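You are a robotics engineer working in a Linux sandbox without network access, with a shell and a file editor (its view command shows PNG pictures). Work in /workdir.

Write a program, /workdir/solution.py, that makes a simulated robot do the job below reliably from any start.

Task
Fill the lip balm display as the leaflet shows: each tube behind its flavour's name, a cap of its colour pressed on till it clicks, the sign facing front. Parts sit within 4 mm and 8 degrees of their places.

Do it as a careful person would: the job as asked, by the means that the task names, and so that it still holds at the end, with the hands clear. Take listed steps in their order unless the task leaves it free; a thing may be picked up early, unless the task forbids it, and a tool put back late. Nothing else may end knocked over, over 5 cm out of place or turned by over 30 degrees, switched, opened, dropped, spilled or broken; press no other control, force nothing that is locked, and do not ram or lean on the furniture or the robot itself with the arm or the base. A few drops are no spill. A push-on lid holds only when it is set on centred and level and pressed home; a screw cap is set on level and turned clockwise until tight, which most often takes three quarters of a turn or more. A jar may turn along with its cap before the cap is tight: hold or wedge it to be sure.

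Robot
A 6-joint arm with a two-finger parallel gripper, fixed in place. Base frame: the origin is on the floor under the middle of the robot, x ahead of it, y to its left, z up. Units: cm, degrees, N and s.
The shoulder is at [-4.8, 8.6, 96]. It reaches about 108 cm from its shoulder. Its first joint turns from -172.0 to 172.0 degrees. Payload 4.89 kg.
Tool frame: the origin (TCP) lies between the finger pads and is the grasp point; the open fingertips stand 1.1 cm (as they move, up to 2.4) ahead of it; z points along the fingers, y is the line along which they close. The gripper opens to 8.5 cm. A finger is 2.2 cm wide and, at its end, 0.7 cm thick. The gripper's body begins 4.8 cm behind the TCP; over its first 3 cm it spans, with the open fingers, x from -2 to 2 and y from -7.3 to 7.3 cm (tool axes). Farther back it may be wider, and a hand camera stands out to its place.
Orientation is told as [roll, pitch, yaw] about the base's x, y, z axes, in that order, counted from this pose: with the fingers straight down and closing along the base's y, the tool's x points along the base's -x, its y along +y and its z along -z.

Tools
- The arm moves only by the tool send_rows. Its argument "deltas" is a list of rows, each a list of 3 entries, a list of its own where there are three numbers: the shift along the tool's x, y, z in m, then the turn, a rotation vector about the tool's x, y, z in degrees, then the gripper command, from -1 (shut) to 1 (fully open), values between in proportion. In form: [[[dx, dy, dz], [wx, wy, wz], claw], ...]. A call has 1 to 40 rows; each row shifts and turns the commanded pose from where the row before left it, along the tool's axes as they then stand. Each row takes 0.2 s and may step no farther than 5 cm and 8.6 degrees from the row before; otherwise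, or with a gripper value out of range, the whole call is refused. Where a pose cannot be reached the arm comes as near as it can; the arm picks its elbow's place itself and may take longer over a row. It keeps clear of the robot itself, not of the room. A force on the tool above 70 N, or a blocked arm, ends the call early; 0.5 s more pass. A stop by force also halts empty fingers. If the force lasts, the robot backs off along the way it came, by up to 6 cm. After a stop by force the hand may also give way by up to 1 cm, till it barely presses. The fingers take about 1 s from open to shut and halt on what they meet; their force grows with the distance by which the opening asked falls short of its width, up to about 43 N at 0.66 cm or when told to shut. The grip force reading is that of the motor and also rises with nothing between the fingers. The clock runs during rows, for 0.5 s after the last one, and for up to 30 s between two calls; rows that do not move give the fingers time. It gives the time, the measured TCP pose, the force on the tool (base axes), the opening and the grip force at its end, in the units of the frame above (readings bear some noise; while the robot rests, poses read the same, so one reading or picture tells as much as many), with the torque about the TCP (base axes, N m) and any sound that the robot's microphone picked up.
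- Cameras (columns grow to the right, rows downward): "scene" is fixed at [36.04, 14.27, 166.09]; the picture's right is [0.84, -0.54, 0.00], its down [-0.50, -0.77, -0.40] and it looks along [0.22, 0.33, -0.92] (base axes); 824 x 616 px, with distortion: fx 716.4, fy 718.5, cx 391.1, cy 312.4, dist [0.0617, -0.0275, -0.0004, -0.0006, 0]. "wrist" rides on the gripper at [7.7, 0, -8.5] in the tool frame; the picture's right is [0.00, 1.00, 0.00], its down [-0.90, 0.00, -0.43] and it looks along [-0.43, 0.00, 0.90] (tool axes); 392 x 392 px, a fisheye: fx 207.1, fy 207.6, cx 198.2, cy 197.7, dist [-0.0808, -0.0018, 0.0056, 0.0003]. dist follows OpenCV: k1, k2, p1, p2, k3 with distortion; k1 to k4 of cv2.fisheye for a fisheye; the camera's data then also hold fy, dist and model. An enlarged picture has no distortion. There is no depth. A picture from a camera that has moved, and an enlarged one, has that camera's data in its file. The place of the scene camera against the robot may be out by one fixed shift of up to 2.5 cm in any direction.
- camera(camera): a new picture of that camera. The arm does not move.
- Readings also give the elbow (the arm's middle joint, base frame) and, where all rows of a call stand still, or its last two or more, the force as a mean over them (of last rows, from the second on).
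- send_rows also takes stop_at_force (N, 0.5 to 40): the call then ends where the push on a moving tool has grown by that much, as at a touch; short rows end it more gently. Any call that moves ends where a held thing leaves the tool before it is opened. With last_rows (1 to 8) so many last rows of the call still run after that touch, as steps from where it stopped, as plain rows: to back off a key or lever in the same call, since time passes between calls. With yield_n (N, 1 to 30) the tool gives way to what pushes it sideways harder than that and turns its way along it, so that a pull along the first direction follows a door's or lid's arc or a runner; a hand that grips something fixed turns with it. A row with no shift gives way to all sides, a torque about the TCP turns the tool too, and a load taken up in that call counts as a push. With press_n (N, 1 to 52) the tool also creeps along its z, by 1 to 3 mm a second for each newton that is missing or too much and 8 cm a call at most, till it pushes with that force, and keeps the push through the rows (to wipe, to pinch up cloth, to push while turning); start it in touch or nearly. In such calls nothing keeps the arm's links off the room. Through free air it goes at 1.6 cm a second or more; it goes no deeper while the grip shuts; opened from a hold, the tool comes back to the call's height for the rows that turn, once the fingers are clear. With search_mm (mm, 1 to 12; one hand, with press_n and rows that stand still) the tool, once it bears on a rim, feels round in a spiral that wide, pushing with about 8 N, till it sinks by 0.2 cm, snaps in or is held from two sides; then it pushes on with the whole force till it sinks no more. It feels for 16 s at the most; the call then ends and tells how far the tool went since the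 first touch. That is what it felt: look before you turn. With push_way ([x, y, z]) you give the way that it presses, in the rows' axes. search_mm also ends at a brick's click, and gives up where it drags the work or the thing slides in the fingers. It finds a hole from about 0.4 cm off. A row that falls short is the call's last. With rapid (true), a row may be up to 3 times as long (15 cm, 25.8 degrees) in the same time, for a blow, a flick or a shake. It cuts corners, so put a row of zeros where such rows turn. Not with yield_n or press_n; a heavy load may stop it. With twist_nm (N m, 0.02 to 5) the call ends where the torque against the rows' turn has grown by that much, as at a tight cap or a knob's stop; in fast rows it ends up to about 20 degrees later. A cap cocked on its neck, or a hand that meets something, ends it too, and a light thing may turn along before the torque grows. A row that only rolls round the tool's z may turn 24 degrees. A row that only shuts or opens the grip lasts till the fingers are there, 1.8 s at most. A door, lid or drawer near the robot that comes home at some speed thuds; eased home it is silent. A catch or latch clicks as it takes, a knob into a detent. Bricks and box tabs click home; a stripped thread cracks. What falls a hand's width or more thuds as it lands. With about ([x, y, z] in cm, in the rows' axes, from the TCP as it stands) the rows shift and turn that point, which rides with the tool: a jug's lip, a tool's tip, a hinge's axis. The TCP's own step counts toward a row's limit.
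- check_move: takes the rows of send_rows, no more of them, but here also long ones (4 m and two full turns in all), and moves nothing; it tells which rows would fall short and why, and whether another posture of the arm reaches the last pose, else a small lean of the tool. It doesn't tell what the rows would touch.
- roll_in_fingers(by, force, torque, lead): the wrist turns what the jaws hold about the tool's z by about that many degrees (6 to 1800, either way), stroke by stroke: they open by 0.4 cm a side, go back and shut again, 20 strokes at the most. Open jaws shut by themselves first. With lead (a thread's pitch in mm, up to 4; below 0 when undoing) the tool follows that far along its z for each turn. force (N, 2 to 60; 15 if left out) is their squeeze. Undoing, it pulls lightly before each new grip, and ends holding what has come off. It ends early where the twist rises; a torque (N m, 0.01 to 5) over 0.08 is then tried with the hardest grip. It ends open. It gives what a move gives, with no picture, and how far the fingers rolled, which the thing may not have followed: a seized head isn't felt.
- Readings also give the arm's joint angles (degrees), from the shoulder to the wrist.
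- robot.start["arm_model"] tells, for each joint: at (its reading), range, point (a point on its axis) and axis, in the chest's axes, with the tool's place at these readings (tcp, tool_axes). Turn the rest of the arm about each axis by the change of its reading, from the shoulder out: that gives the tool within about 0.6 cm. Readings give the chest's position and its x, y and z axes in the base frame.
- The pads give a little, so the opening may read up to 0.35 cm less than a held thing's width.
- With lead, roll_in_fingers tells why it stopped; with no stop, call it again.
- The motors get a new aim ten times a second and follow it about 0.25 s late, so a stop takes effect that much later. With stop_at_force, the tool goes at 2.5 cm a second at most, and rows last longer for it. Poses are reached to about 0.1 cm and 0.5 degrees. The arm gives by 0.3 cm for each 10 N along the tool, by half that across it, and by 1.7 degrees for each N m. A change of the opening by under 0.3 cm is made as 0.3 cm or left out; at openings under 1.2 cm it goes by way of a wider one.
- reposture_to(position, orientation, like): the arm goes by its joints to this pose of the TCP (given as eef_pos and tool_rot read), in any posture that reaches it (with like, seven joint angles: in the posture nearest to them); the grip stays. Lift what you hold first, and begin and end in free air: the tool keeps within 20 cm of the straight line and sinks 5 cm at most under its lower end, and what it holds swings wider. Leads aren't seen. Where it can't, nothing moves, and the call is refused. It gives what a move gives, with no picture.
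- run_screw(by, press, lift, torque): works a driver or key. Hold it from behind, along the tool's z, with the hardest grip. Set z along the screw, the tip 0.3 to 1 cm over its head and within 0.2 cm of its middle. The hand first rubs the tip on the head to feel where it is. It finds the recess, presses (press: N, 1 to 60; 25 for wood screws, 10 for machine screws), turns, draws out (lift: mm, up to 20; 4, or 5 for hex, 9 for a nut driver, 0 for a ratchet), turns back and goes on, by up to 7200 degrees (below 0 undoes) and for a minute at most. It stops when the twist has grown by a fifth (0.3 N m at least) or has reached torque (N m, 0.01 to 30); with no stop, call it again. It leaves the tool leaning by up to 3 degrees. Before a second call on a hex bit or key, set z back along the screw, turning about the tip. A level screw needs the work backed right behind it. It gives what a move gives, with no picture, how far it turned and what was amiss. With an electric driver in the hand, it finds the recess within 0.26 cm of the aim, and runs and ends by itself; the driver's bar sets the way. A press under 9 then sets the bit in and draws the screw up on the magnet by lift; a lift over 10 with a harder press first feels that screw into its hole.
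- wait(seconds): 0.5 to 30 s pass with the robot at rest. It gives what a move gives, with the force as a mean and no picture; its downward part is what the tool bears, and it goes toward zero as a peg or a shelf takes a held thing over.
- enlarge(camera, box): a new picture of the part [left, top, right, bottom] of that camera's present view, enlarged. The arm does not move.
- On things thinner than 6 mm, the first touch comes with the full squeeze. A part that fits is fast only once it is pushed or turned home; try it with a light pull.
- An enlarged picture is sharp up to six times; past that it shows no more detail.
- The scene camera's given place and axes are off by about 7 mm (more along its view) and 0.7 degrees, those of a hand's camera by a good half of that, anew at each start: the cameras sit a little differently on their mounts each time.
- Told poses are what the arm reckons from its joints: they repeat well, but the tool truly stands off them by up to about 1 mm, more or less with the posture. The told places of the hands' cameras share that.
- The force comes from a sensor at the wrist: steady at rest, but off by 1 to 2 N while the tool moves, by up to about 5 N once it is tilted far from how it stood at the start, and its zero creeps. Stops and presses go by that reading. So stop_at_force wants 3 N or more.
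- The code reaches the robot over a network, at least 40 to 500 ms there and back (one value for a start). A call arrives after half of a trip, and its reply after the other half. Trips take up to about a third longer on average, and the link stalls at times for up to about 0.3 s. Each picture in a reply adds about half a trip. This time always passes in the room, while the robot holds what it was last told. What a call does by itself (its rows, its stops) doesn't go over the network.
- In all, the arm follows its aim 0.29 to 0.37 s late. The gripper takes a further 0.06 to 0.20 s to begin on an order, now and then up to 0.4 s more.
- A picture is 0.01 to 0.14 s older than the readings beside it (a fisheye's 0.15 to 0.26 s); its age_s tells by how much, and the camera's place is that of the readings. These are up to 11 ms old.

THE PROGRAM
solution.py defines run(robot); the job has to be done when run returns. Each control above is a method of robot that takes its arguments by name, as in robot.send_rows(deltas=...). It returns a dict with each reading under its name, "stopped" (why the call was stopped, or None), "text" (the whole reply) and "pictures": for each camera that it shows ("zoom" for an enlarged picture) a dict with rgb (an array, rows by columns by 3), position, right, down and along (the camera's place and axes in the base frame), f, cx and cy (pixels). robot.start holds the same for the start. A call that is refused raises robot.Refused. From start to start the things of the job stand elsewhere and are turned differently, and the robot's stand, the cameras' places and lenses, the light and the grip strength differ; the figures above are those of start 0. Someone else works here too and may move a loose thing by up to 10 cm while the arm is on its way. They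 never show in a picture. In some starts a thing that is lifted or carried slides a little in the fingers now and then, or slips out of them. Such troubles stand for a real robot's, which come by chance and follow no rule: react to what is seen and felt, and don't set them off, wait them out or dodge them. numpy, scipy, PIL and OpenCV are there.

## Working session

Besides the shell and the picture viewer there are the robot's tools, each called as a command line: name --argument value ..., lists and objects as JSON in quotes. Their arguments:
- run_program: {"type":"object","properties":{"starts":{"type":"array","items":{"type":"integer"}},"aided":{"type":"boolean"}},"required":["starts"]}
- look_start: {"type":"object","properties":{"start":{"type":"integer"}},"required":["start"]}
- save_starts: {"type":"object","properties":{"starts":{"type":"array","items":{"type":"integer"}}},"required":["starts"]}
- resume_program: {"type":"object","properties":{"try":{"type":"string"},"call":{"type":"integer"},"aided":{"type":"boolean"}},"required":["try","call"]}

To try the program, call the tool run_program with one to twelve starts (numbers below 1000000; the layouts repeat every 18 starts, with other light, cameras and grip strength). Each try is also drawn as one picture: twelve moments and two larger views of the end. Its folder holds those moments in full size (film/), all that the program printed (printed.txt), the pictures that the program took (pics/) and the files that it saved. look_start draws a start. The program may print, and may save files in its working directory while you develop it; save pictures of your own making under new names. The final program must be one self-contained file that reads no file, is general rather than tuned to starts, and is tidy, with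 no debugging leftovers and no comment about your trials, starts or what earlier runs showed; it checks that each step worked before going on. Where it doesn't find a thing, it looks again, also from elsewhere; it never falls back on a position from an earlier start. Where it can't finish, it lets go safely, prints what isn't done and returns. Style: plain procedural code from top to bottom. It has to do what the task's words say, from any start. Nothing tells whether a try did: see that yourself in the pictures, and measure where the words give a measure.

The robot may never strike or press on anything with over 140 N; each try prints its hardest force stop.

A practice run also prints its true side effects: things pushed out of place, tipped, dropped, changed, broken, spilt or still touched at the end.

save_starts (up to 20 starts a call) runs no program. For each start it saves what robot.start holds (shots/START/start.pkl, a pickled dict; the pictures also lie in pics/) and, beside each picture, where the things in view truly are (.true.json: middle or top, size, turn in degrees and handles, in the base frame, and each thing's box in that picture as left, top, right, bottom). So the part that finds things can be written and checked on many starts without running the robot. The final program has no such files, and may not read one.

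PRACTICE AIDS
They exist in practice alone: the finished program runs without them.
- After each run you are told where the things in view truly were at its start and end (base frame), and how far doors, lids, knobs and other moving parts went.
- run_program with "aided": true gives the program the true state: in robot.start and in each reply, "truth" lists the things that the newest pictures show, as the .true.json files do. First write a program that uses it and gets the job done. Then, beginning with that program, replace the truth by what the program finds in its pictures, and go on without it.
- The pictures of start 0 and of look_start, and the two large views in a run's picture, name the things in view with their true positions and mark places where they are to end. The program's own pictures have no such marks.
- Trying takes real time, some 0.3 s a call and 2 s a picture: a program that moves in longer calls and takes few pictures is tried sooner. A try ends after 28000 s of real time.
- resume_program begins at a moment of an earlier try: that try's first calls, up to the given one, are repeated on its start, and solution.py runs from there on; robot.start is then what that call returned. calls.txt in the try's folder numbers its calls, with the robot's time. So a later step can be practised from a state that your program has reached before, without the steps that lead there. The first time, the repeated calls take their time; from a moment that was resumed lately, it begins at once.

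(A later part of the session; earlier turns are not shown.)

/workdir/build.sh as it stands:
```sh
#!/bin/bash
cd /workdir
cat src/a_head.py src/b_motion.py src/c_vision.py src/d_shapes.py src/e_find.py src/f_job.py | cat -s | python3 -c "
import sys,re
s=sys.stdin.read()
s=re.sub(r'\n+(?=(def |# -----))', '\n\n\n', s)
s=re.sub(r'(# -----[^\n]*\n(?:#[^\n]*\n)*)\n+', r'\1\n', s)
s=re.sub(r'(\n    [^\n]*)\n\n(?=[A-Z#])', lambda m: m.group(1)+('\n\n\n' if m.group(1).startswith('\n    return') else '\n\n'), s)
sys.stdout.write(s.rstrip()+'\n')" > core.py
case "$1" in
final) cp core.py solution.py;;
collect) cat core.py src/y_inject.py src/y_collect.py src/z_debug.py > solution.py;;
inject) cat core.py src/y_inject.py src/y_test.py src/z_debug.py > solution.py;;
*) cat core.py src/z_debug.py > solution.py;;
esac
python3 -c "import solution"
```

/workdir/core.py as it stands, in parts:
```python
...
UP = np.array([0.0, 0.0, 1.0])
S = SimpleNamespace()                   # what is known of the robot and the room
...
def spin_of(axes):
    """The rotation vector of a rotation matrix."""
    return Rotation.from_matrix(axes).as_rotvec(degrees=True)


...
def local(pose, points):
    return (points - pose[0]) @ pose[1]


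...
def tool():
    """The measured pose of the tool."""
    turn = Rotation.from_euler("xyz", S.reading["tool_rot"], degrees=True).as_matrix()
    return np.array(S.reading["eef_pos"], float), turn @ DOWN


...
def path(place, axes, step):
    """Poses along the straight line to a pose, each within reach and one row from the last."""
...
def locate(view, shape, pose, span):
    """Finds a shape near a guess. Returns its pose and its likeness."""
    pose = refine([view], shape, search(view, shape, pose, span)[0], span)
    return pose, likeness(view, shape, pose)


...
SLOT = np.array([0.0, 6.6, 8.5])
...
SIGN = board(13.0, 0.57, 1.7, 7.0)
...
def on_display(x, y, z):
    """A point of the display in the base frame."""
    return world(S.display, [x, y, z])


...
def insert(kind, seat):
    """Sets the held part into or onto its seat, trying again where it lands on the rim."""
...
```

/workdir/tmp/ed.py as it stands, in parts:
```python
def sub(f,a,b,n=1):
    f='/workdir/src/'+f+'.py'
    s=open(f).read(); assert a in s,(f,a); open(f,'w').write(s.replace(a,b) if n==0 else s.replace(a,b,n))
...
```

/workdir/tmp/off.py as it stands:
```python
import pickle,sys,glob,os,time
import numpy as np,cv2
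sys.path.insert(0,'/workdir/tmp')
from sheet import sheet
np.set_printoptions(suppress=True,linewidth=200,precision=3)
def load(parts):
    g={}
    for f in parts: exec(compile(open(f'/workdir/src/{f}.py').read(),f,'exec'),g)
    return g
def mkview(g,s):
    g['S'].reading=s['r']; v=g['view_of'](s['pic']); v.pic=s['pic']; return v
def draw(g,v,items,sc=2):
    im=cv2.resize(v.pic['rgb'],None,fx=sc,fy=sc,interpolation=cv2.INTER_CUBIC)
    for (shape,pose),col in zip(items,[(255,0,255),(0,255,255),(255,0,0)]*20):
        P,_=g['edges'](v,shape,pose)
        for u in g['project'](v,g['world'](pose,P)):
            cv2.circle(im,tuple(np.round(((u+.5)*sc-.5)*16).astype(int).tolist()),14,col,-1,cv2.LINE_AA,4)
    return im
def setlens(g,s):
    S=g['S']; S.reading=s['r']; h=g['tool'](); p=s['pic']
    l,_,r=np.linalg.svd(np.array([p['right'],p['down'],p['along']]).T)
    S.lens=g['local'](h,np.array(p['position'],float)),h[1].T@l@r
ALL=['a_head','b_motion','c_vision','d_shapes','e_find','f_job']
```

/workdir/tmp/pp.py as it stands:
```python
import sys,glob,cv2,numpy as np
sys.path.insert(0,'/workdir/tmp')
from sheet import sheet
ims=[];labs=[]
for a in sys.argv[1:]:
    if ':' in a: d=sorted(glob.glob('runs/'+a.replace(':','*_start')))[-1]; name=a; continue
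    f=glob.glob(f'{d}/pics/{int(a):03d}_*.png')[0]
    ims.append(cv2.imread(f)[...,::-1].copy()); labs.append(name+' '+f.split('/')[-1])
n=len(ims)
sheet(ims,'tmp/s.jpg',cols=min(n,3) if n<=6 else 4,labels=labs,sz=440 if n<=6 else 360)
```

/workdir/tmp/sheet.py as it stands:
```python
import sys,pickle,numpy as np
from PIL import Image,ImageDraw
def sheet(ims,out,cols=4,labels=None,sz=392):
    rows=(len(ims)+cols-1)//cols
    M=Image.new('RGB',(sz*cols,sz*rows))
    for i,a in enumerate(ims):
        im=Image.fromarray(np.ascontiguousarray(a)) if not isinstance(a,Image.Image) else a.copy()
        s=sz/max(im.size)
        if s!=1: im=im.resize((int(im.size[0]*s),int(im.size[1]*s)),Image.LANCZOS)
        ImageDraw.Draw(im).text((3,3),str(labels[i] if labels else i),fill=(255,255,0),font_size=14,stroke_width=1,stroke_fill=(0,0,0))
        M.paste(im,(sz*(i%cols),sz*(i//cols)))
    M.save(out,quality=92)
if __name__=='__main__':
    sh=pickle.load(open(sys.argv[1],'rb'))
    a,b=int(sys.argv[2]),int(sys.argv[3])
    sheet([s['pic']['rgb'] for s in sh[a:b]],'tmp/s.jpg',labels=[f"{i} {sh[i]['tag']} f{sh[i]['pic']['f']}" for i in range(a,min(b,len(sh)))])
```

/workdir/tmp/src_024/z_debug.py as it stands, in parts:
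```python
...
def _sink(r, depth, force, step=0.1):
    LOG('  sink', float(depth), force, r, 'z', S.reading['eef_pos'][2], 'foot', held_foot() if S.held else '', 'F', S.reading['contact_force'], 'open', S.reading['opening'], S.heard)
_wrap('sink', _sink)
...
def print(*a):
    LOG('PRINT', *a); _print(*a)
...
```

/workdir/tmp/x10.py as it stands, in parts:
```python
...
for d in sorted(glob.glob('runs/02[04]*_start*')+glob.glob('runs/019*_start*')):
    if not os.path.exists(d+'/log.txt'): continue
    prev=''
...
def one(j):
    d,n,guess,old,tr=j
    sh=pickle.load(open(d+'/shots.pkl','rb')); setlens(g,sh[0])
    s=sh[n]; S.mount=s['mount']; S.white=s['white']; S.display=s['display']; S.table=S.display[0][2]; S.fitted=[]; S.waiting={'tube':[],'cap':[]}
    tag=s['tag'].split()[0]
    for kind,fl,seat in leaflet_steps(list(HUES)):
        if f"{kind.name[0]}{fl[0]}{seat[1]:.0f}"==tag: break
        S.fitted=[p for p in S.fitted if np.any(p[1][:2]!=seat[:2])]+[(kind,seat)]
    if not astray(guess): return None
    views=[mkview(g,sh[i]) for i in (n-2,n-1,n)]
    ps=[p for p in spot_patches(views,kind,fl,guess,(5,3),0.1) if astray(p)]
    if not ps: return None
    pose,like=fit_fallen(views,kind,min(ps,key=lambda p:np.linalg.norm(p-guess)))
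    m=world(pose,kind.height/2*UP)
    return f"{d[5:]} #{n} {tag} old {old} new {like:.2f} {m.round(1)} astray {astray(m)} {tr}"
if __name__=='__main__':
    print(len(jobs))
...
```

View /workdir/tmp/s.jpg

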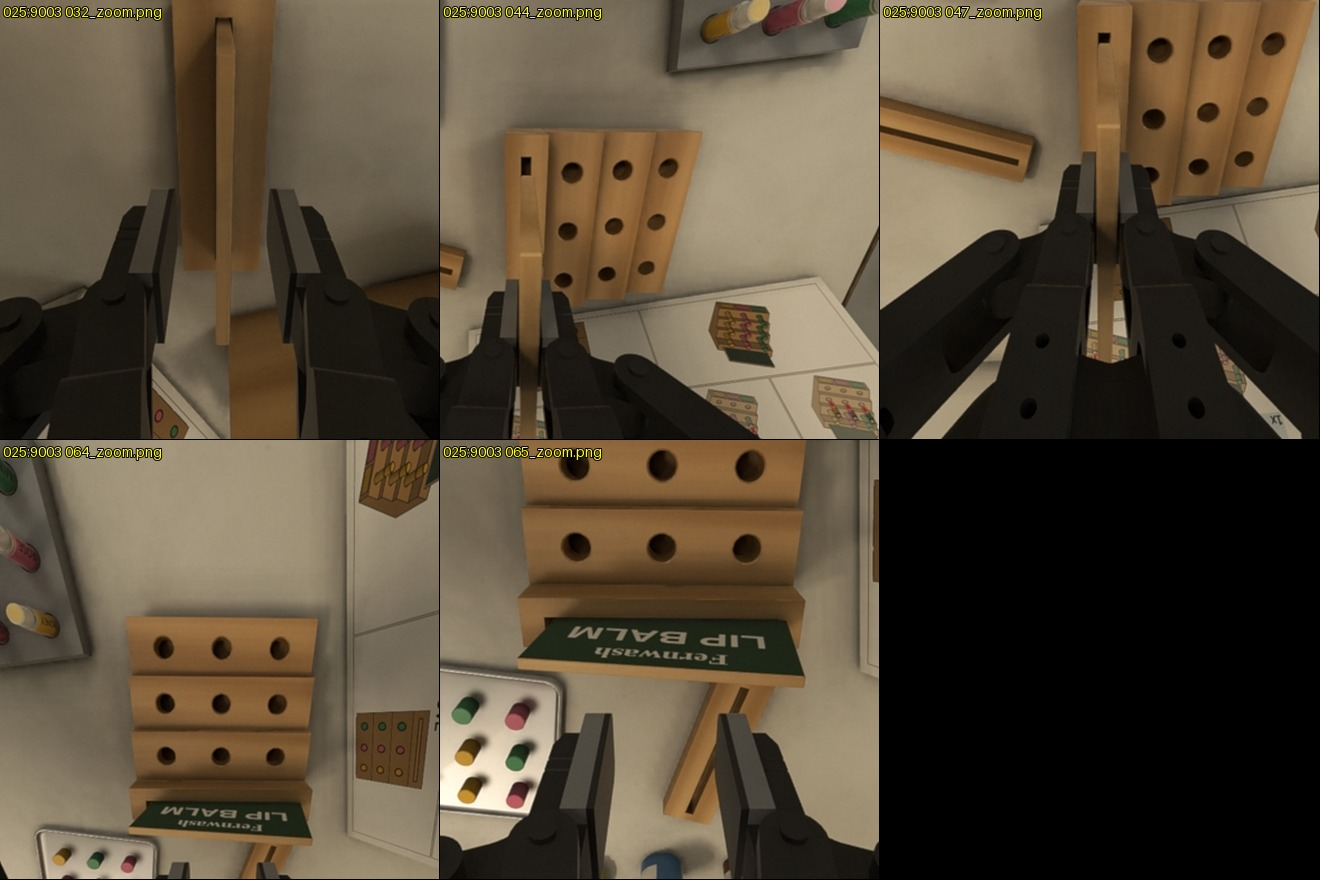

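```bash
cd /workdir && diff tmp/src_023/f_job.py src/f_job.py | cut -c1-170 | head -150; diff tmp/src_023/e_find.py src/e_find.py | cut -c1-170;  diff tmp/src_023/d_shapes.py src/d_shapes.py | cut -c1-170; python3 tmp/pp.py 025:9006 65 66 67 69 70 71 73 76 77 78 84 93
```

```text
5a6
>     """A point of the display in the base frame."""
9a11
>     """The display's steps and the parts in it."""
32,34c34,35
< def display_shape(view, pose):
<     """Those edges of the display and of the parts in it that nothing on it hides."""
<     shape = np.vstack([DISPLAY] + [shifted(kind.top, seat) for kind, seat in S.fitted])
---
> def unhidden(view, shape, pose, display):
>     """Those edges of a shape that neither the display at its pose nor a part in it hides."""
37c38,43
<     return shape[clearance(rays, display_blocks(pose)).min(1) > 0]
---
>     return shape[clearance(rays, display_blocks(display)).min(1) > 0]
> 
> 
> def display_shape(view, pose):
>     """The edges of the display and of the parts in it that a view can show."""
>     return unhidden(view, np.vstack([DISPLAY] + [shifted(kind.top, seat) for kind, seat in S.fitted]), pose, pose)
50a57
>     """Finds the display near a guess in a new picture. Returns its pose and its likeness."""
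133c140
<         rgb = sample(view.rgb, project(view, world(S.display, patch + [x, 0, 0])))
---
>         rgb = colours(view, world(S.display, patch + [x, 0, 0]))
154c161
<     plain = coloured(sample(view.rgb, project(view, world(pose, face))), WOOD, 15, 0.25).mean() > 0.4
---
>     plain = coloured(colours(view, world(pose, face)), WOOD, 15, 0.25).mean() > 0.4
203c210
<     sides = [np.c_[np.full(25, a * x), np.linspace(-y, y, 25), np.full(25, z)] for x, y, z in profile for a in (-1, 0, 1)]
---
>     sides = [np.linspace((a * x, -y, z), (a * x, y, z), 25) for x, y, z in profile for a in (-1, 0, 1)]
220c227,228
<     return strain(place, axes, kind.depth + 3.5, blocks) + tilt / 12 + 4 * max(0, 0.5 - clearance(sight, blocks).min())
---
>     blocked = max(0, 0.5 - clearance(sight, blocks).min())
>     return strain(place, axes, kind.depth + 3.5, blocks) + tilt / 12 + 4 * blocked
225c233
<     headings = bearing(S.display[1][:, 0]) + np.arange(0, 360, 15)
---
>     headings = yaw_of(S.display) + np.arange(0, 360, 15)
259c267
<     yaw, blocks = bearing(pose[1][:, 0]), display_blocks(S.display)
---
>     yaw, blocks = yaw_of(pose), display_blocks(S.display)
261c269
<                          + effort(SIGNS, on_display(*seat), bearing(S.display[1][:, 0]) + flip, tilt, blocks), flip, tilt)
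---
>                          + effort(SIGNS, on_display(*seat), yaw_of(S.display) + flip, tilt, blocks), flip, tilt)
267c275
<     take(SIGNS, pose[0], bearing(pose[1][:, 0]) + flip, tilt, flip)
---
>     take(SIGNS, pose[0], yaw_of(pose) + flip, tilt, flip)
288c296,297
<     feet = sorted((place for name, place in parts if name == flavour), key=lambda place: np.linalg.norm(place - S.shoulder))
---
>     feet = [place for name, place in parts if name == flavour]
>     feet.sort(key=lambda place: np.linalg.norm(place - S.shoulder))
299c308,309
<         plans.append((cost + best_heading(kind, on_display(*seat), tilt, display_blocks(S.display))[0], heading, tilt))
---
>         cost += best_heading(kind, on_display(*seat), tilt, display_blocks(S.display))[0]
>         plans.append((cost, heading, tilt))
304c314
<     top = sample(view.rgb, project(view, foot + ring(0.3, kind.height)[:, :3]))
---
>     top = colours(view, foot + ring(0.3, kind.height)[:, :3])
321c331,332
<     view, end = max(itertools.product(views, (axis, -axis)), key=lambda seen: unit(camera(seen[0])[0] - middle) @ seen[1])
---
>     view, end = max(itertools.product(views, (axis, -axis)),
>                     key=lambda seen: unit(camera(seen[0])[0] - middle) @ seen[1])
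323c334
<     inside, rim = (tint(sample(view.rgb, project(view, world(pose, ring(radius, CAPS.height)[:, :3]))))[2] for radius in (0.3, 0.7))
---
>     inside, rim = (tint(colours(view, world(pose, ring(radius, CAPS.height)[:, :3])))[2] for radius in (0.3, 0.7))
340c351,353
<         poses.append((pose, np.median([search(view, kind.shape, pose, [0.06, 0.06, 0.06, 0, 0, 0])[1] for view in views])))
---
>         likes = [max(search(view, shape, pose, [0.06, 0.06, 0.06, 0, 0, 0])[1]
>                      for shape in (kind.shape, unhidden(view, kind.shape, pose, S.display))) for view in views]
>         poses.append((pose, np.median(likes)))
354,355c367,369
<     """Whether a place is clear of the parts in the display and in stock."""
<     return clearance(place, [block for block in all_blocks() if block[4] > 0]) > 0
---
>     """Whether a place is near the work, yet clear of the parts in the display and in stock."""
>     parts = [block for block in all_blocks() if block[4] > 0]
>     return np.linalg.norm(place - S.display[0]) < 40 and clearance(place, parts) > 0
376c390,391
<         for guess in spot_patches(views_round(middle), kind, flavour, at_height(middle, S.table + 5), (40, 4.6), 0.25)[:25]:
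---
>         views = views_round(middle)
>         for guess in spot_patches(views, kind, flavour, at_height(middle, S.table + 5), (40, 4.6), 0.25)[:25]:
455c470
<     (spot, toward), missed = free_place(), []
---
>     spot, missed = None, []
461a477,478
>         if spot is None:
>             spot, toward = free_place()
469,470c486,488
<             (hand, opening), new_tip = pinch_from_above(kind, near, tipped(kind, near, heading, tip)[1][:, 2], missed), tip
<             missed.append(bearing(hand[1][:, 0]))
---
>             axis, new_tip = tipped(kind, near, heading, tip)[1][:, 2], tip
>             hand, opening = pinch_from_above(kind, near, axis, missed)
>             missed.append(yaw_of(hand))
479a498
>             spot = None if free else spot
506a526
>     """Where the held part's foot is now."""
516c536,537
<         slid = max((locate(view, kind.shape, (foot - drop * UP, axes), span) for drop in drops), key=lambda found: found[1])
---
>         fits = [locate(view, kind.shape, (foot - drop * UP, axes), span) for drop in drops]
>         slid = max(fits, key=lambda found: found[1])
548c569
<         foot, yaw = on_display(*seat), bearing(S.display[1][:, 0])
---
>         foot, yaw = on_display(*seat), yaw_of(S.display)
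560c581
<         lower(*holding(on_display(*seat) + (kind.depth + 3.4) * UP, bearing(S.display[1][:, 0]) + turn))
---
>         lower(*holding(on_display(*seat) + (kind.depth + 3.4) * UP, yaw_of(S.display) + turn))
565c586
<         heading = bearing(S.display[1][:, 0]) + turn
---
>         heading = yaw_of(S.display) + turn
606c627,628
<     if kind is not SIGNS and stands_at(look(on_display(*seat) + (kind.height - 1) * UP, 2.6), kind, on_display(*seat), 0.45):
---
>     foot, head = on_display(*seat), (kind.height - 1) * UP
>     if kind is not SIGNS and stands_at(look(foot + head, 2.6), kind, foot, 0.45):
610c632,633
<     return stands_at(look(on_display(*seat) + (kind.height - 1) * UP, 3 + kind.length / 2), kind, on_display(*seat), 0.55)
---
>     foot = on_display(*seat)
>     return stands_at(look(foot + head, 3 + kind.length / 2), kind, foot, 0.55)
614a638
>     foot = on_display(*seat)
616,619c640,643
<     view = look(on_display(*seat) + UP, 3)
<     toward = bearing(camera(view)[0] - on_display(*seat))
<     neck = [on_display(*seat) + 0.66 * level(toward + turn) + z * UP for turn in (-25, 0, 25) for z in (0.9, 1.0, 1.1)]
<     return painted(sample(view.rgb, project(view, np.array(neck))), flavour).mean() > 0.5
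---
>     view = look(foot + UP, 3)
10a11
>     """Whether colours are near a hue, with a saturation from least to most."""
15a17
>     """Whether colours are those of the top of a tube or cap."""
37c39
<     return places, sample(view.rgb, project(view, places))
---
>     return places, colours(view, places)
96c98
<     roundness = cv2.filter2D(field[..., 0], -1, rim * np.cos(twice)) + cv2.filter2D(field[..., 1], -1, rim * np.sin(twice))
---
>     roundness = sum(cv2.filter2D(field[..., k], -1, rim * wave(twice)) for k, wave in enumerate((np.cos, np.sin)))
98,102c100,106
<     found = [(flavour, top) for flavour in HUES
<              for top in peaks(places, roundness * flavoured(inside, kind, flavour), 15, 0.45)
<              if search(view, kind.standing, (top - kind.height * UP, np.eye(3)), [0.12, 0.12, 0, 0, 0, 0])[1] > kind.least]
<     return [(flavour, top - kind.height * UP) for flavour, top in found if not before_display(view, top)
<             and not any(on_side_of(view, top, other, kind) for name, other in found if name == flavour and other is not top)]
---
>     parts, span = [], [0.12, 0.12, 0, 0, 0, 0]
>     for flavour in HUES:
>         tops = [top for top in peaks(places, roundness * flavoured(inside, kind, flavour), 15, 0.45)
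>                 if search(view, kind.standing, (top - kind.height * UP, np.eye(3)), span)[1] > kind.least]
>         parts += [(flavour, top - kind.height * UP) for top in tops if not before_display(view, top)
>                   and not any(on_side_of(view, top, other, kind) for other in tops if other is not top)]
>     return parts
20,21c20,23
< TUBE = np.vstack([TUBE_HEAD, barrel(0.79, 0.8, 2.2), ring(0.77, 0.0, -1)] + [ring(0.79, z) for z in (1.215, 1.345, 1.475)])
< CAP = np.vstack([ring(0.731, 1.8, 1, 48), ring(0.791, 1.69, 0, 48), ring(0.79, -0.03, -1, 48), barrel(0.79, 0.1, 1.6)])
---
> TUBE = np.vstack([TUBE_HEAD, barrel(0.79, 0.8, 2.2), ring(0.77, 0.0, -1)]
>                  + [ring(0.79, z) for z in (1.215, 1.345, 1.475)])
> CAP = np.vstack([ring(0.731, 1.8, 1, 48), ring(0.791, 1.69, 0, 48), ring(0.79, -0.03, -1, 48),
>                  barrel(0.79, 0.1, 1.6)])
23,24c25,27
< SIGN_HELD = np.vstack([board(13.0, 0.57, 0.0, 7.0)] + [line((x, -0.25, z), (x, 0.25, z), (x / 6.5, 0, 0), (0, 0, z / 3.5 - 1), 0, 0.025)
<                                                        for x in (-6.5, 6.5) for z in (0.0, 7.0)])
---
> SIGN_HELD = np.vstack([board(13.0, 0.57, 0.0, 7.0)]
>                       + [line((x, -0.25, z), (x, 0.25, z), (x / 6.5, 0, 0), (0, 0, z / 3.5 - 1), 0, 0.025)
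>                          for x in (-6.5, 6.5) for z in (0.0, 7.0)])
31c34,36
< # tips: how high above its foot the fingertips hold it. depth: how far it goes in or on.
---
> # tips and aside: how high above its foot, and how far off its middle, the fingertips hold it.
> # depth: how far it goes in or on. disc and strength: the radius and the saturation of its top.
> # least and patch: how clearly its edges and its paint have to show.
```

View /workdir/tmp/s.jpg

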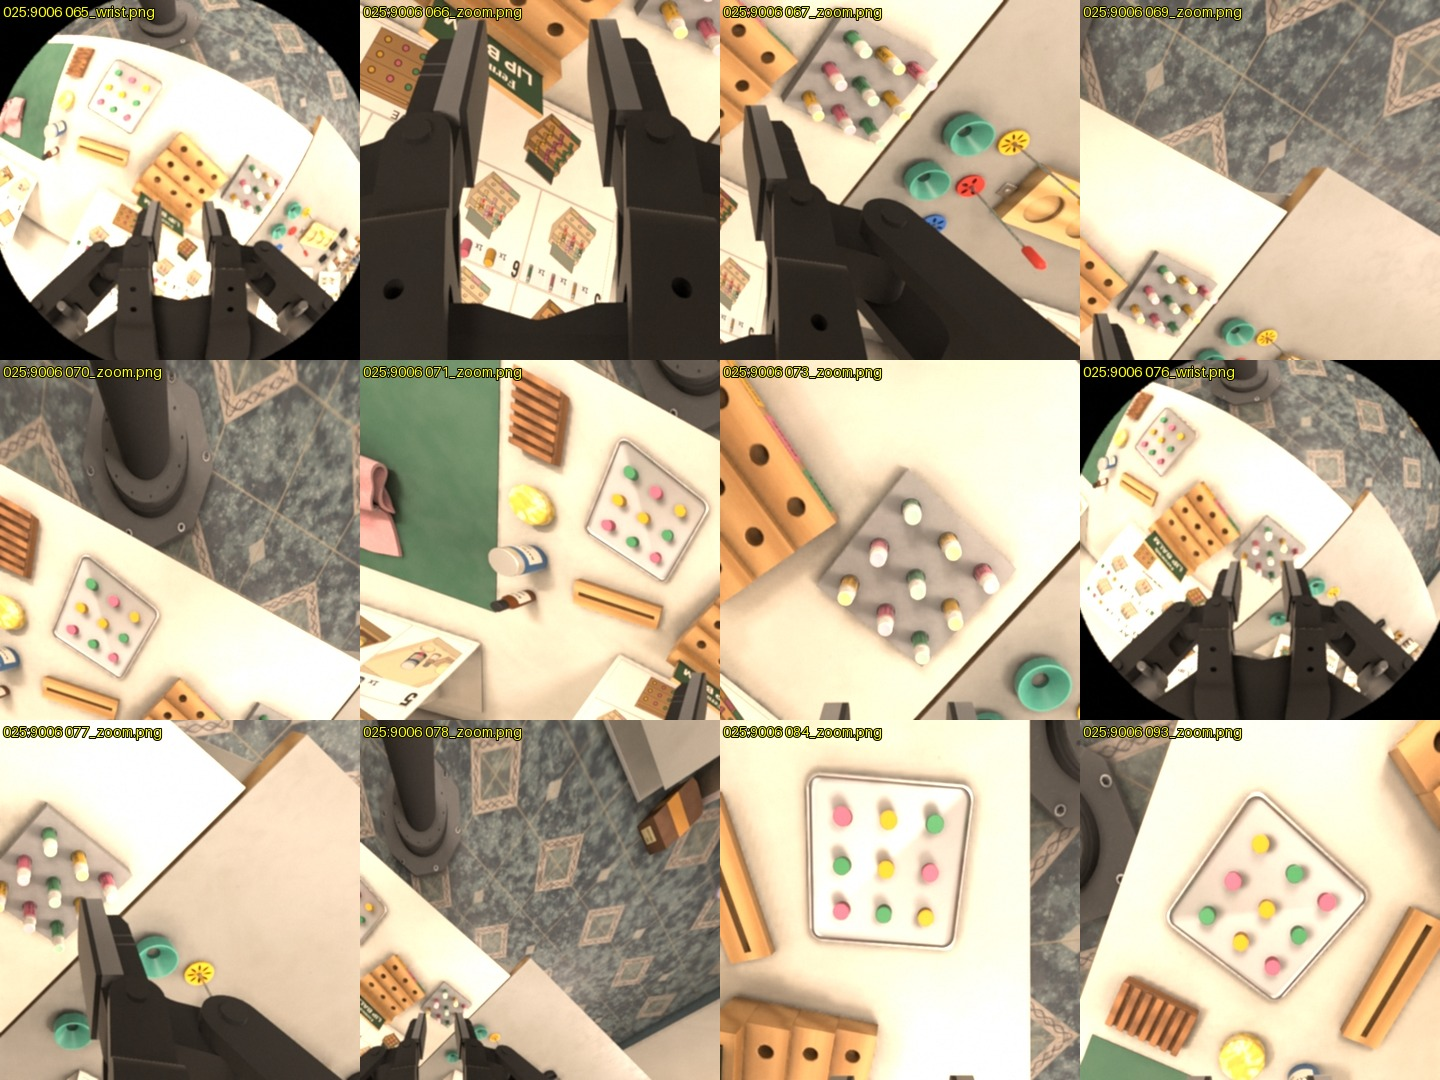

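```bash
cd /workdir && cat > tmp/sg.py <<'EOF'
import sys,re
sys.path.insert(0,'/workdir/tmp')
from off import *
from multiprocessing import Pool
cv2.setNumThreads(1)
g=load(ALL); globals().update({k:v for k,v in g.items() if not k.startswith('__')})
def one(d):
    if not os.path.exists(d+'/shots.pkl'): return
    sh=pickle.load(open(d+'/shots.pkl','rb')); setlens(g,sh[0])
    c=[s for s in sh if s['tag'].startswith('sd') and any(f[0]=='SIGN' for f in s['fits'] if isinstance(f[0],str)) and s['held'] is None]
    if not c: return
    s=c[-1]; S.mount=s['mount']; S.display=s['display']; v=mkview(g,s)
    foot=on_display(*(SLOT-1.6*UP))
    p,l=locate(v,SIGN,(foot,S.display[1]),[0.6,0.4,0.9,2,9,2])
    L=open(d+'/log.txt').read(); L=L[L.index('== sd'):]; L=L[:L.index('  -> ')] if '  -> ' in L else L
    sk=re.findall(r'sink (2\.3|1\.6) \d+ (\w+) z \S+ foot \[\S+ \S+ (\S+)\]',L)
    return f"{d[5:]:14s} like {l:.2f} (old {s['fits'][-1][2]:.2f}) d {local((foot,S.display[1]),p[0]).round(2)} rot {spin_of(S.display[1].T@p[1]).round(1)} {[(a,round(float(z)-foot[2],2)) for a,b,z in sk]}"
if __name__=='__main__':
    ds=sorted(d for a in sys.argv[1:] for d in glob.glob(f'runs/{a}_start*'))
    for o in Pool(2).map(one,ds):
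        if o: print(o)
EOF
python3 tmp/sg.py 021 022 023 024
```

```text
021_start300   like 0.76 (old 0.76) d [-0.    0.21 -0.11] rot [1.1 0.1 0.3] [('2.3', np.float64(-0.1))]
021_start301   like 0.84 (old 0.84) d [ 0.09  0.21 -0.02] rot [ 1.4 -0.   0. ] [('2.3', np.float64(-0.12))]
021_start302   like 0.75 (old 0.75) d [ 0.09  0.11 -0.07] rot [ 0.1 -0.1  0.2] [('2.3', np.float64(0.35)), ('1.6', np.float64(0.35))]
021_start303   like 0.84 (old 0.84) d [ 0.1   0.1  -0.07] rot [0.5 0.2 0.1] [('2.3', np.float64(-0.13))]
021_start304   like 0.79 (old 0.79) d [ 0.02  0.24 -0.01] rot [ 1.6 -0.2 -0.1] [('2.3', np.float64(0.02))]
021_start305   like 0.78 (old 0.78) d [ 0.07  0.29 -0.02] rot [ 1.7 -0.3 -0.1] [('2.3', np.float64(0.02))]
021_start306   like 0.80 (old 0.80) d [-0.04  0.16 -0.03] rot [1.2 0.2 0.1] [('2.3', np.float64(-0.02))]
021_start307   like 0.78 (old 0.78) d [ 0.03  0.21 -0.13] rot [ 0.6 -0.1  0.1] [('2.3', np.float64(-0.06))]
021_start308   like 0.72 (old 0.72) d [0.05 0.26 0.02] rot [ 1.7 -0.1  0. ] [('2.3', np.float64(-0.03))]
021_start309   like 0.79 (old 0.79) d [ 0.02  0.21 -0.02] rot [ 1.6 -0.3  0. ] [('2.3', np.float64(-0.08))]
021_start310   like 0.84 (old 0.84) d [ 0.08  0.23 -0.02] rot [ 1.6  0.  -0.1] [('2.3', np.float64(0.1))]
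021_start311   like 0.75 (old 0.75) d [ 0.06  0.22 -0.01] rot [1.8 0.  0.1] [('2.3', np.float64(-0.11))]
022_start312   like 0.81 (old 0.81) d [-0.05  0.2  -0.06] rot [ 0.6 -0.1  0.2] [('2.3', np.float64(-0.02))]
022_start313   like 0.79 (old 0.79) d [-0.04  0.25 -0.07] rot [1.6 0.3 0.1] [('2.3', np.float64(0.05))]
022_start314   like 0.72 (old 0.72) d [-0.03  0.15 -0.01] rot [0.8 0.1 0.2] [('2.3', np.float64(0.01))]
022_start315   like 0.78 (old 0.78) d [-0.03  0.15 -0.07] rot [0.6 0.1 0.1] [('2.3', np.float64(0.01))]
022_start316   like 0.82 (old 0.83) d [-0.03  0.18 -0.02] rot [ 1.4 -0.2  0.1] [('2.3', np.float64(-0.02))]
022_start317   like 0.80 (old 0.80) d [ 0.05  0.19 -0.01] rot [ 1.5 -0.2  0.3] [('2.3', np.float64(-0.07))]
022_start323   like 0.78 (old 0.78) d [ 0.06  0.25 -0.03] rot [ 1.8 -0.1  0.3] [('2.3', np.float64(-0.11))]
022_start341   like 0.80 (old 0.80) d [0.11 0.28 0.02] rot [ 2.  -0.5 -0.3] [('2.3', np.float64(-0.06))]
022_start356   like 0.81 (old 0.81) d [-0.03  0.19 -0.02] rot [0.8 0.1 0.2] [('2.3', np.float64(0.03))]
022_start374   like 0.81 (old 0.81) d [-0.1   0.23  0.01] rot [1.2 0.3 0.5] [('2.3', np.float64(0.04))]
022_start391   like 0.88 (old 0.88) d [0.01 0.17 0.02] rot [ 1.3 -0.1 -0. ] [('2.3', np.float64(0.03))]
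022_start410   like 0.75 (old 0.75) d [-0.11  0.06 -0.15] rot [ 0.2 -0.  -0.1] [('2.3', np.float64(1.33)), ('1.6', np.float64(-0.12))]
023_start504   like 0.82 (old 0.82) d [ 0.1   0.19 -0.04] rot [ 1.2  0.1 -0.1] [('2.3', np.float64(-0.07))]
023_start505   like 0.78 (old 0.77) d [ 0.07  0.19 -0.09] rot [ 1.2  0.1 -0. ] [('2.3', np.float64(0.04))]
023_start506   like 0.72 (old 0.72) d [ 0.04  0.21 -0.02] rot [ 1.5 -0.3 -0.2] [('2.3', np.float64(0.05))]
023_start507   like 0.82 (old 0.82) d [ 0.05  0.27 -0.  ] rot [ 1.7 -0.2 -0. ] [('2.3', np.float64(-0.02))]
023_start508   like 0.80 (old 0.80) d [ 0.03  0.14 -0.08] rot [ 0.6 -0.  -0.2] [('2.3', np.float64(0.03))]
023_start509   like 0.72 (old 0.72) d [0.02 0.31 0.02] rot [ 2.1 -0.3  0.1] [('2.3', np.float64(0.01))]
023_start510   like 0.80 (old 0.79) d [ 0.01  0.21 -0.03] rot [ 1.3  0.1 -0.2] [('2.3', np.float64(0.08))]
023_start511   like 0.82 (old 0.82) d [ 0.04  0.26 -0.06] rot [ 1.2 -0.3 -0.3] [('2.3', np.float64(-0.05))]
023_start512   like 0.76 (old 0.76) d [0.04 0.21 0.01] rot [ 1.7  0.1 -0.1] [('2.3', np.float64(-0.08))]
023_start513   like 0.79 (old 0.79) d [-0.08  0.3  -0.02] rot [1.5 0.6 0.2] [('2.3', np.float64(1.4)), ('2.3', np.float64(0.55)), ('1.6', np.float64(0.13))]
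023_start514   like 0.79 (old 0.79) d [-0.02  0.24 -0.03] rot [1.5 0.4 0.1] [('2.3', np.float64(-0.08))]
023_start515   like 0.79 (old 0.80) d [-0.04  0.22 -0.03] rot [1.6 0.4 0.1] [('2.3', np.float64(0.08))]
024_start27    like 0.69 (old 0.69) d [ 0.08  0.27 -0.02] rot [ 1.6 -0.5 -0.2] [('2.3', np.float64(-0.12))]
024_start28    like 0.78 (old 0.78) d [ 0.01  0.1  -0.09] rot [ 0.3  0.4 -0. ] [('2.3', np.float64(0.03))]
024_start29    like 0.82 (old 0.82) d [-0.02  0.15 -0.09] rot [ 0.7  0.2 -0.2] [('2.3', np.float64(0.11))]
024_start30    like 0.84 (old 0.84) d [0.01 0.18 0.  ] rot [ 1.3  0.  -0.3] [('2.3', np.float64(0.08))]
```

```bash
cd /workdir && cat > src/y_sign.py <<'EOF'


# ======== practice only: the first steps alone
_steps0 = leaflet_steps
def leaflet_steps(flavours):
    return _steps0(flavours)[:1]
EOF
sed -i 's#^inject)#sign) cat core.py src/y_sign.py src/z_debug.py > solution.py;;\ninject)#' build.sh
python3 - <<'EOF'
import sys; sys.path.insert(0,'tmp')
from ed import *
sub('z_debug',"'F', S.reading['contact_force'],","'F', S.reading['contact_force'], 'T', np.array(S.reading['ft_torque']) @ tool()[1],")
EOF
./build.sh sign; tail -22 runs/023_start504/log.txt | head -0; sed -n '/== sd/,/  -> /p' runs/023_start504/log.txt | cut -c1-200
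```

```text
25 == sd7
29   #10 find_sign SIGN_IN_REST like 0.71 at [74.42, 18.33, 74.47] d [-0.03, -0.24, -0.07] rot [0.0, 0.0, -0.2]
33   #11 pick_sign SIGN like 0.88 at [74.56, 18.34, 74.34] d [0.04, -0.14, -0.13] rot [0.0, 0.0, -0.2]
41   #12 pick_sign SIGN like 0.76 at [74.55, 18.45, 74.41] d [-0.1, -0.03, 0.07] rot [0.0, 0.0, -0.1]
43   settle [0.03, -0.04, -0.04] [0.0, 0.0, 0.04] stretch 60.58
47   sink 6.09 8 False z 79.77 foot  F [0.0, -0.7, 0.2] open 2.81 
52   took [74.55, 18.45, 74.41] head 80.56 tilt 0 open 0.59 26.5
56   #13 locate_display ? like 0.72 at [65.88, 40.48, 74.12] d [-0.04, -0.03, 0.07] rot [0.0, 0.0, -0.1]
60   #14 measure_entry ? like 0.76 at [65.84, 40.52, 74.09] d [-0.06, -0.02, -0.03] rot [0.0, 0.0, 0.1]
60   #14 measure_held SIGN_HELD like 0.66 at [71.8, 43.38, 86.03] d [-0.0, 0.01, -0.01] rot [0.0, -0.5, -0.0]
60   held [-2.04, -0.01, 5.39] [-0.8, -0.0, -180.0] []
60   entry ([71.76, 43.43, 82.59], [-0.0, 0.0, 1.6]) []
70   settle [0.0, -0.03, -0.02] [-0.01, -0.01, -0.03] stretch 69.4
75   sink 2.3 4 True z 86.23 foot [71.79, 43.42, 80.86] F [0.7, -0.3, 0.8] open 0.59 
82   #15 locate_display ? like 0.73 at [65.84, 40.54, 74.03] d [-0.01, 0.01, -0.06] rot [0.0, 0.0, -0.0]
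82   #16 stands_at SIGN like 0.82 at [71.96, 43.43, 80.87] d [0.09, 0.16, -0.06] rot [0.9, 0.3, 0.0]
82   secure True 
82   -> None
```

run_program --starts '[9003,9008,513,410]' --aided true

```text
start 9003: the program ran to its end; ended at 104 s after 50 calls; force stops 0; side effects: none; picture: runs/026_start9003/film.png
truly, at the start (base frame, cm): lip balm display middle [62.2, 34.7, 78.2], turned 174.0 degrees; mint lip balm middle [43.2, 48.2, 77.6], turned -89.0 degrees; mint lip balm middle [38.7, 43.5, 77.6], turned -39.0 degrees; mint lip balm middle [47.7, 52.9, 77.6], turned 11.0 degrees; rose lip balm middle [38.5, 52.7, 77.6], turned -89.0 degrees; rose lip balm middle [43.3, 43.6, 77.6], turned -39.0 degrees; rose lip balm middle [47.8, 48.3, 77.6], turned 11.0 degrees; honey lip balm middle [38.6, 48.1, 77.6], turned -89.0 degrees; honey lip balm middle [43.1, 52.8, 77.6], turned -39.0 degrees; honey lip balm middle [47.9, 43.7, 77.6], turned 11.0 degrees; display sign middle [64.8, 13.5, 78.0], turned -113.0 degrees; green cap middle [39.2, 12.2, 75.3], turned -103.0 degrees; green cap middle [45.0, 19.3, 75.3], turned -103.0 degrees; green cap middle [48.1, 14.4, 75.3], turned -103.0 degrees; pink cap middle [40.1, 16.2, 75.3], turned -103.0 degrees; pink cap middle [49.1, 18.4, 75.3], turned -103.0 degrees
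truly, at the end (base frame, cm): lip balm display middle [62.2, 34.7, 78.2], turned 174.0 degrees; mint lip balm middle [43.2, 48.2, 77.6], turned -89.0 degrees; mint lip balm middle [38.7, 43.5, 77.6], turned -39.0 degrees; mint lip balm middle [47.7, 52.9, 77.6], turned 11.0 degrees; rose lip balm middle [38.5, 52.7, 77.6], turned -89.0 degrees; rose lip balm middle [43.3, 43.6, 77.6], turned -39.0 degrees; rose lip balm middle [47.8, 48.3, 77.6], turned 11.0 degrees; honey lip balm middle [38.6, 48.1, 77.6], turned -89.0 degrees; honey lip balm middle [43.1, 52.8, 77.6], turned -39.0 degrees; honey lip balm middle [47.9, 43.7, 77.6], turned 11.0 degrees; display sign middle [61.5, 28.1, 84.4], turned 175.0 degrees; green cap middle [39.2, 12.2, 75.3], turned -103.0 degrees; green cap middle [45.0, 19.3, 75.3], turned -103.0 degrees; green cap middle [48.1, 14.4, 75.3], turned -103.0 degrees; pink cap middle [40.1, 16.2, 75.3], turned -103.0 degrees; pink cap middle [49.1, 18.4, 75.3], turned -103.0 degrees
real 49 cpu 10

start 9008: the program ran to its end; ended at 83 s after 49 calls; force stops 0; side effects: none; picture: runs/026_start9008/film.png
truly, at the start (base frame, cm): lip balm display middle [72.0, 39.3, 78.2], turned -102.0 degrees; mint lip balm middle [64.7, 59.3, 77.6], turned -78.0 degrees; mint lip balm middle [61.2, 53.8, 77.6], turned -28.0 degrees; mint lip balm middle [68.2, 64.8, 77.6], turned 22.0 degrees; rose lip balm middle [59.2, 62.8, 77.6], turned -78.0 degrees; rose lip balm middle [65.7, 54.8, 77.6], turned -28.0 degrees; rose lip balm middle [69.2, 60.3, 77.6], turned 22.0 degrees; honey lip balm middle [60.2, 58.3, 77.6], turned -78.0 degrees; honey lip balm middle [63.7, 63.8, 77.6], turned -28.0 degrees; honey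 lip balm middle [70.2, 55.8, 77.6], turned 22.0 degrees; display sign middle [84.9, 16.9, 78.0], turned -118.0 degrees; green cap middle [64.5, 14.5, 75.3], turned -80.0 degrees; green cap middle [67.1, 23.4, 75.3], turned -80.0 degrees; green cap middle [71.9, 20.0, 75.3], turned -80.0 degrees; pink cap middle [63.7, 18.6, 75.3], turned -80.0 degrees; pink cap middle [71.1, 24.1, 75.3], turned -80.0 degrees
truly, at the end (base frame, cm): lip balm display middle [72.0, 39.3, 78.2], turned -102.0 degrees; mint lip balm middle [64.7, 59.3, 77.6], turned -78.0 degrees; mint lip balm middle [61.2, 53.8, 77.6], turned -28.0 degrees; mint lip balm middle [68.2, 64.8, 77.6], turned 22.0 degrees; rose lip balm middle [59.2, 62.8, 77.6], turned -78.0 degrees; rose lip balm middle [65.7, 54.8, 77.6], turned -28.0 degrees; rose lip balm middle [69.2, 60.3, 77.6], turned 22.0 degrees; honey lip balm middle [60.2, 58.3, 77.6], turned -78.0 degrees; honey lip balm middle [63.7, 63.8, 77.6], turned -28.0 degrees; honey lip balm middle [70.2, 55.8, 77.6], turned 22.0 degrees; display sign middle [78.4, 37.8, 84.4], turned -102.0 degrees; green cap middle [64.5, 14.5, 75.3], turned -80.0 degrees; green cap middle [67.1, 23.4, 75.3], turned -80.0 degrees; green cap middle [71.9, 20.0, 75.3], turned -80.0 degrees; pink cap middle [63.7, 18.6, 75.3], turned -80.0 degrees; pink cap middle [71.1, 24.1, 75.3], turned -80.0 degrees
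real 45 cpu 9

start 513: the program ran to its end; ended at 89 s after 51 calls; force stops 0; side effects: none; picture: runs/026_start513/film.png
truly, at the start (base frame, cm): lip balm display middle [65.8, 46.5, 78.2], turned -80.0 degrees; mint lip balm middle [48.9, 65.6, 77.6], turned -91.0 degrees; mint lip balm middle [44.2, 61.1, 77.6], turned -41.0 degrees; mint lip balm middle [53.6, 70.1, 77.6], turned 9.0 degrees; rose lip balm middle [44.4, 70.3, 77.6], turned -91.0 degrees; rose lip balm middle [48.8, 61.0, 77.6], turned -41.0 degrees; rose lip balm middle [53.5, 65.5, 77.6], turned 9.0 degrees; honey lip balm middle [44.3, 65.7, 77.6], turned -91.0 degrees; honey lip balm middle [49.0, 70.2, 77.6], turned -41.0 degrees; honey lip balm middle [53.4, 60.9, 77.6], turned 9.0 degrees; display sign middle [70.7, 21.2, 78.0], turned -87.0 degrees; green cap middle [44.5, 22.8, 75.3], turned -104.0 degrees; green cap middle [50.5, 29.8, 75.3], turned -104.0 degrees; green cap middle [53.5, 24.8, 75.3], turned -104.0 degrees; pink cap middle [45.5, 26.8, 75.3], turned -104.0 degrees; pink cap middle [54.5, 28.8, 75.3], turned -104.0 degrees
truly, at the end (base frame, cm): lip balm display middle [65.8, 46.5, 78.2], turned -80.0 degrees; mint lip balm middle [48.9, 65.6, 77.6], turned -91.0 degrees; mint lip balm middle [44.2, 61.1, 77.6], turned -41.0 degrees; mint lip balm middle [53.6, 70.1, 77.6], turned 9.0 degrees; rose lip balm middle [44.4, 70.3, 77.6], turned -91.0 degrees; rose lip balm middle [48.8, 61.0, 77.6], turned -41.0 degrees; rose lip balm middle [53.5, 65.5, 77.6], turned 9.0 degrees; honey lip balm middle [44.3, 65.7, 77.6], turned -91.0 degrees; honey lip balm middle [49.0, 70.2, 77.6], turned -41.0 degrees; honey lip balm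 middle [53.4, 60.9, 77.6], turned 9.0 degrees; display sign middle [72.3, 47.7, 84.4], turned -80.0 degrees; green cap middle [44.5, 22.8, 75.3], turned -104.0 degrees; green cap middle [50.5, 29.8, 75.3], turned -104.0 degrees; green cap middle [53.5, 24.8, 75.3], turned -104.0 degrees; pink cap middle [45.5, 26.8, 75.3], turned -104.0 degrees; pink cap middle [54.5, 28.8, 75.3], turned -104.0 degrees
real 48 cpu 10

start 410: the program ran to its end; ended at 102 s after 48 calls; force stops 0; side effects: none; picture: runs/026_start410/film.png
truly, at the start (base frame, cm): lip balm display middle [76.9, 34.7, 78.2], turned 78.0 degrees; mint lip balm middle [59.9, 54.9, 77.6], turned -111.0 degrees; mint lip balm middle [54.0, 52.2, 77.6], turned -61.0 degrees; mint lip balm middle [65.8, 57.6, 77.6], turned -11.0 degrees; rose lip balm middle [57.2, 60.8, 77.6], turned -111.0 degrees; rose lip balm middle [58.3, 50.6, 77.6], turned -61.0 degrees; rose lip balm middle [64.2, 53.3, 77.6], turned -11.0 degrees; honey lip balm middle [55.6, 56.5, 77.6], turned -111.0 degrees; honey lip balm middle [61.5, 59.2, 77.6], turned -61.0 degrees; honey lip balm middle [62.6, 49.0, 77.6], turned -11.0 degrees; display sign middle [80.1, 15.4, 78.0], turned -109.0 degrees; green cap middle [55.2, 9.9, 75.3], turned -85.0 degrees; green cap middle [58.6, 18.4, 75.3], turned -85.0 degrees; green cap middle [63.1, 14.7, 75.3], turned -85.0 degrees; pink cap middle [54.8, 14.0, 75.3], turned -85.0 degrees; pink cap middle [62.7, 18.8, 75.3], turned -85.0 degrees
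truly, at the end (base frame, cm): lip balm display middle [76.9, 34.7, 78.2], turned 78.0 degrees; mint lip balm middle [59.9, 54.9, 77.6], turned -111.0 degrees; mint lip balm middle [54.0, 52.2, 77.6], turned -61.0 degrees; mint lip balm middle [65.8, 57.6, 77.6], turned -11.0 degrees; rose lip balm middle [57.2, 60.8, 77.6], turned -111.0 degrees; rose lip balm middle [58.3, 50.6, 77.6], turned -61.0 degrees; rose lip balm middle [64.2, 53.3, 77.6], turned -11.0 degrees; honey lip balm middle [55.6, 56.5, 77.6], turned -111.0 degrees; honey lip balm middle [61.5, 59.2, 77.6], turned -61.0 degrees; honey lip balm middle [62.6, 49.0, 77.6], turned -11.0 degrees; display sign middle [70.4, 36.0, 84.4], turned 79.0 degrees; green cap middle [55.2, 9.9, 75.3], turned -85.0 degrees; green cap middle [58.6, 18.4, 75.3], turned -85.0 degrees; green cap middle [63.1, 14.7, 75.3], turned -85.0 degrees; pink cap middle [54.8, 14.0, 75.3], turned -85.0 degrees; pink cap middle [62.7, 18.8, 75.3], turned -85.0 degrees
real 55 cpu 13
```

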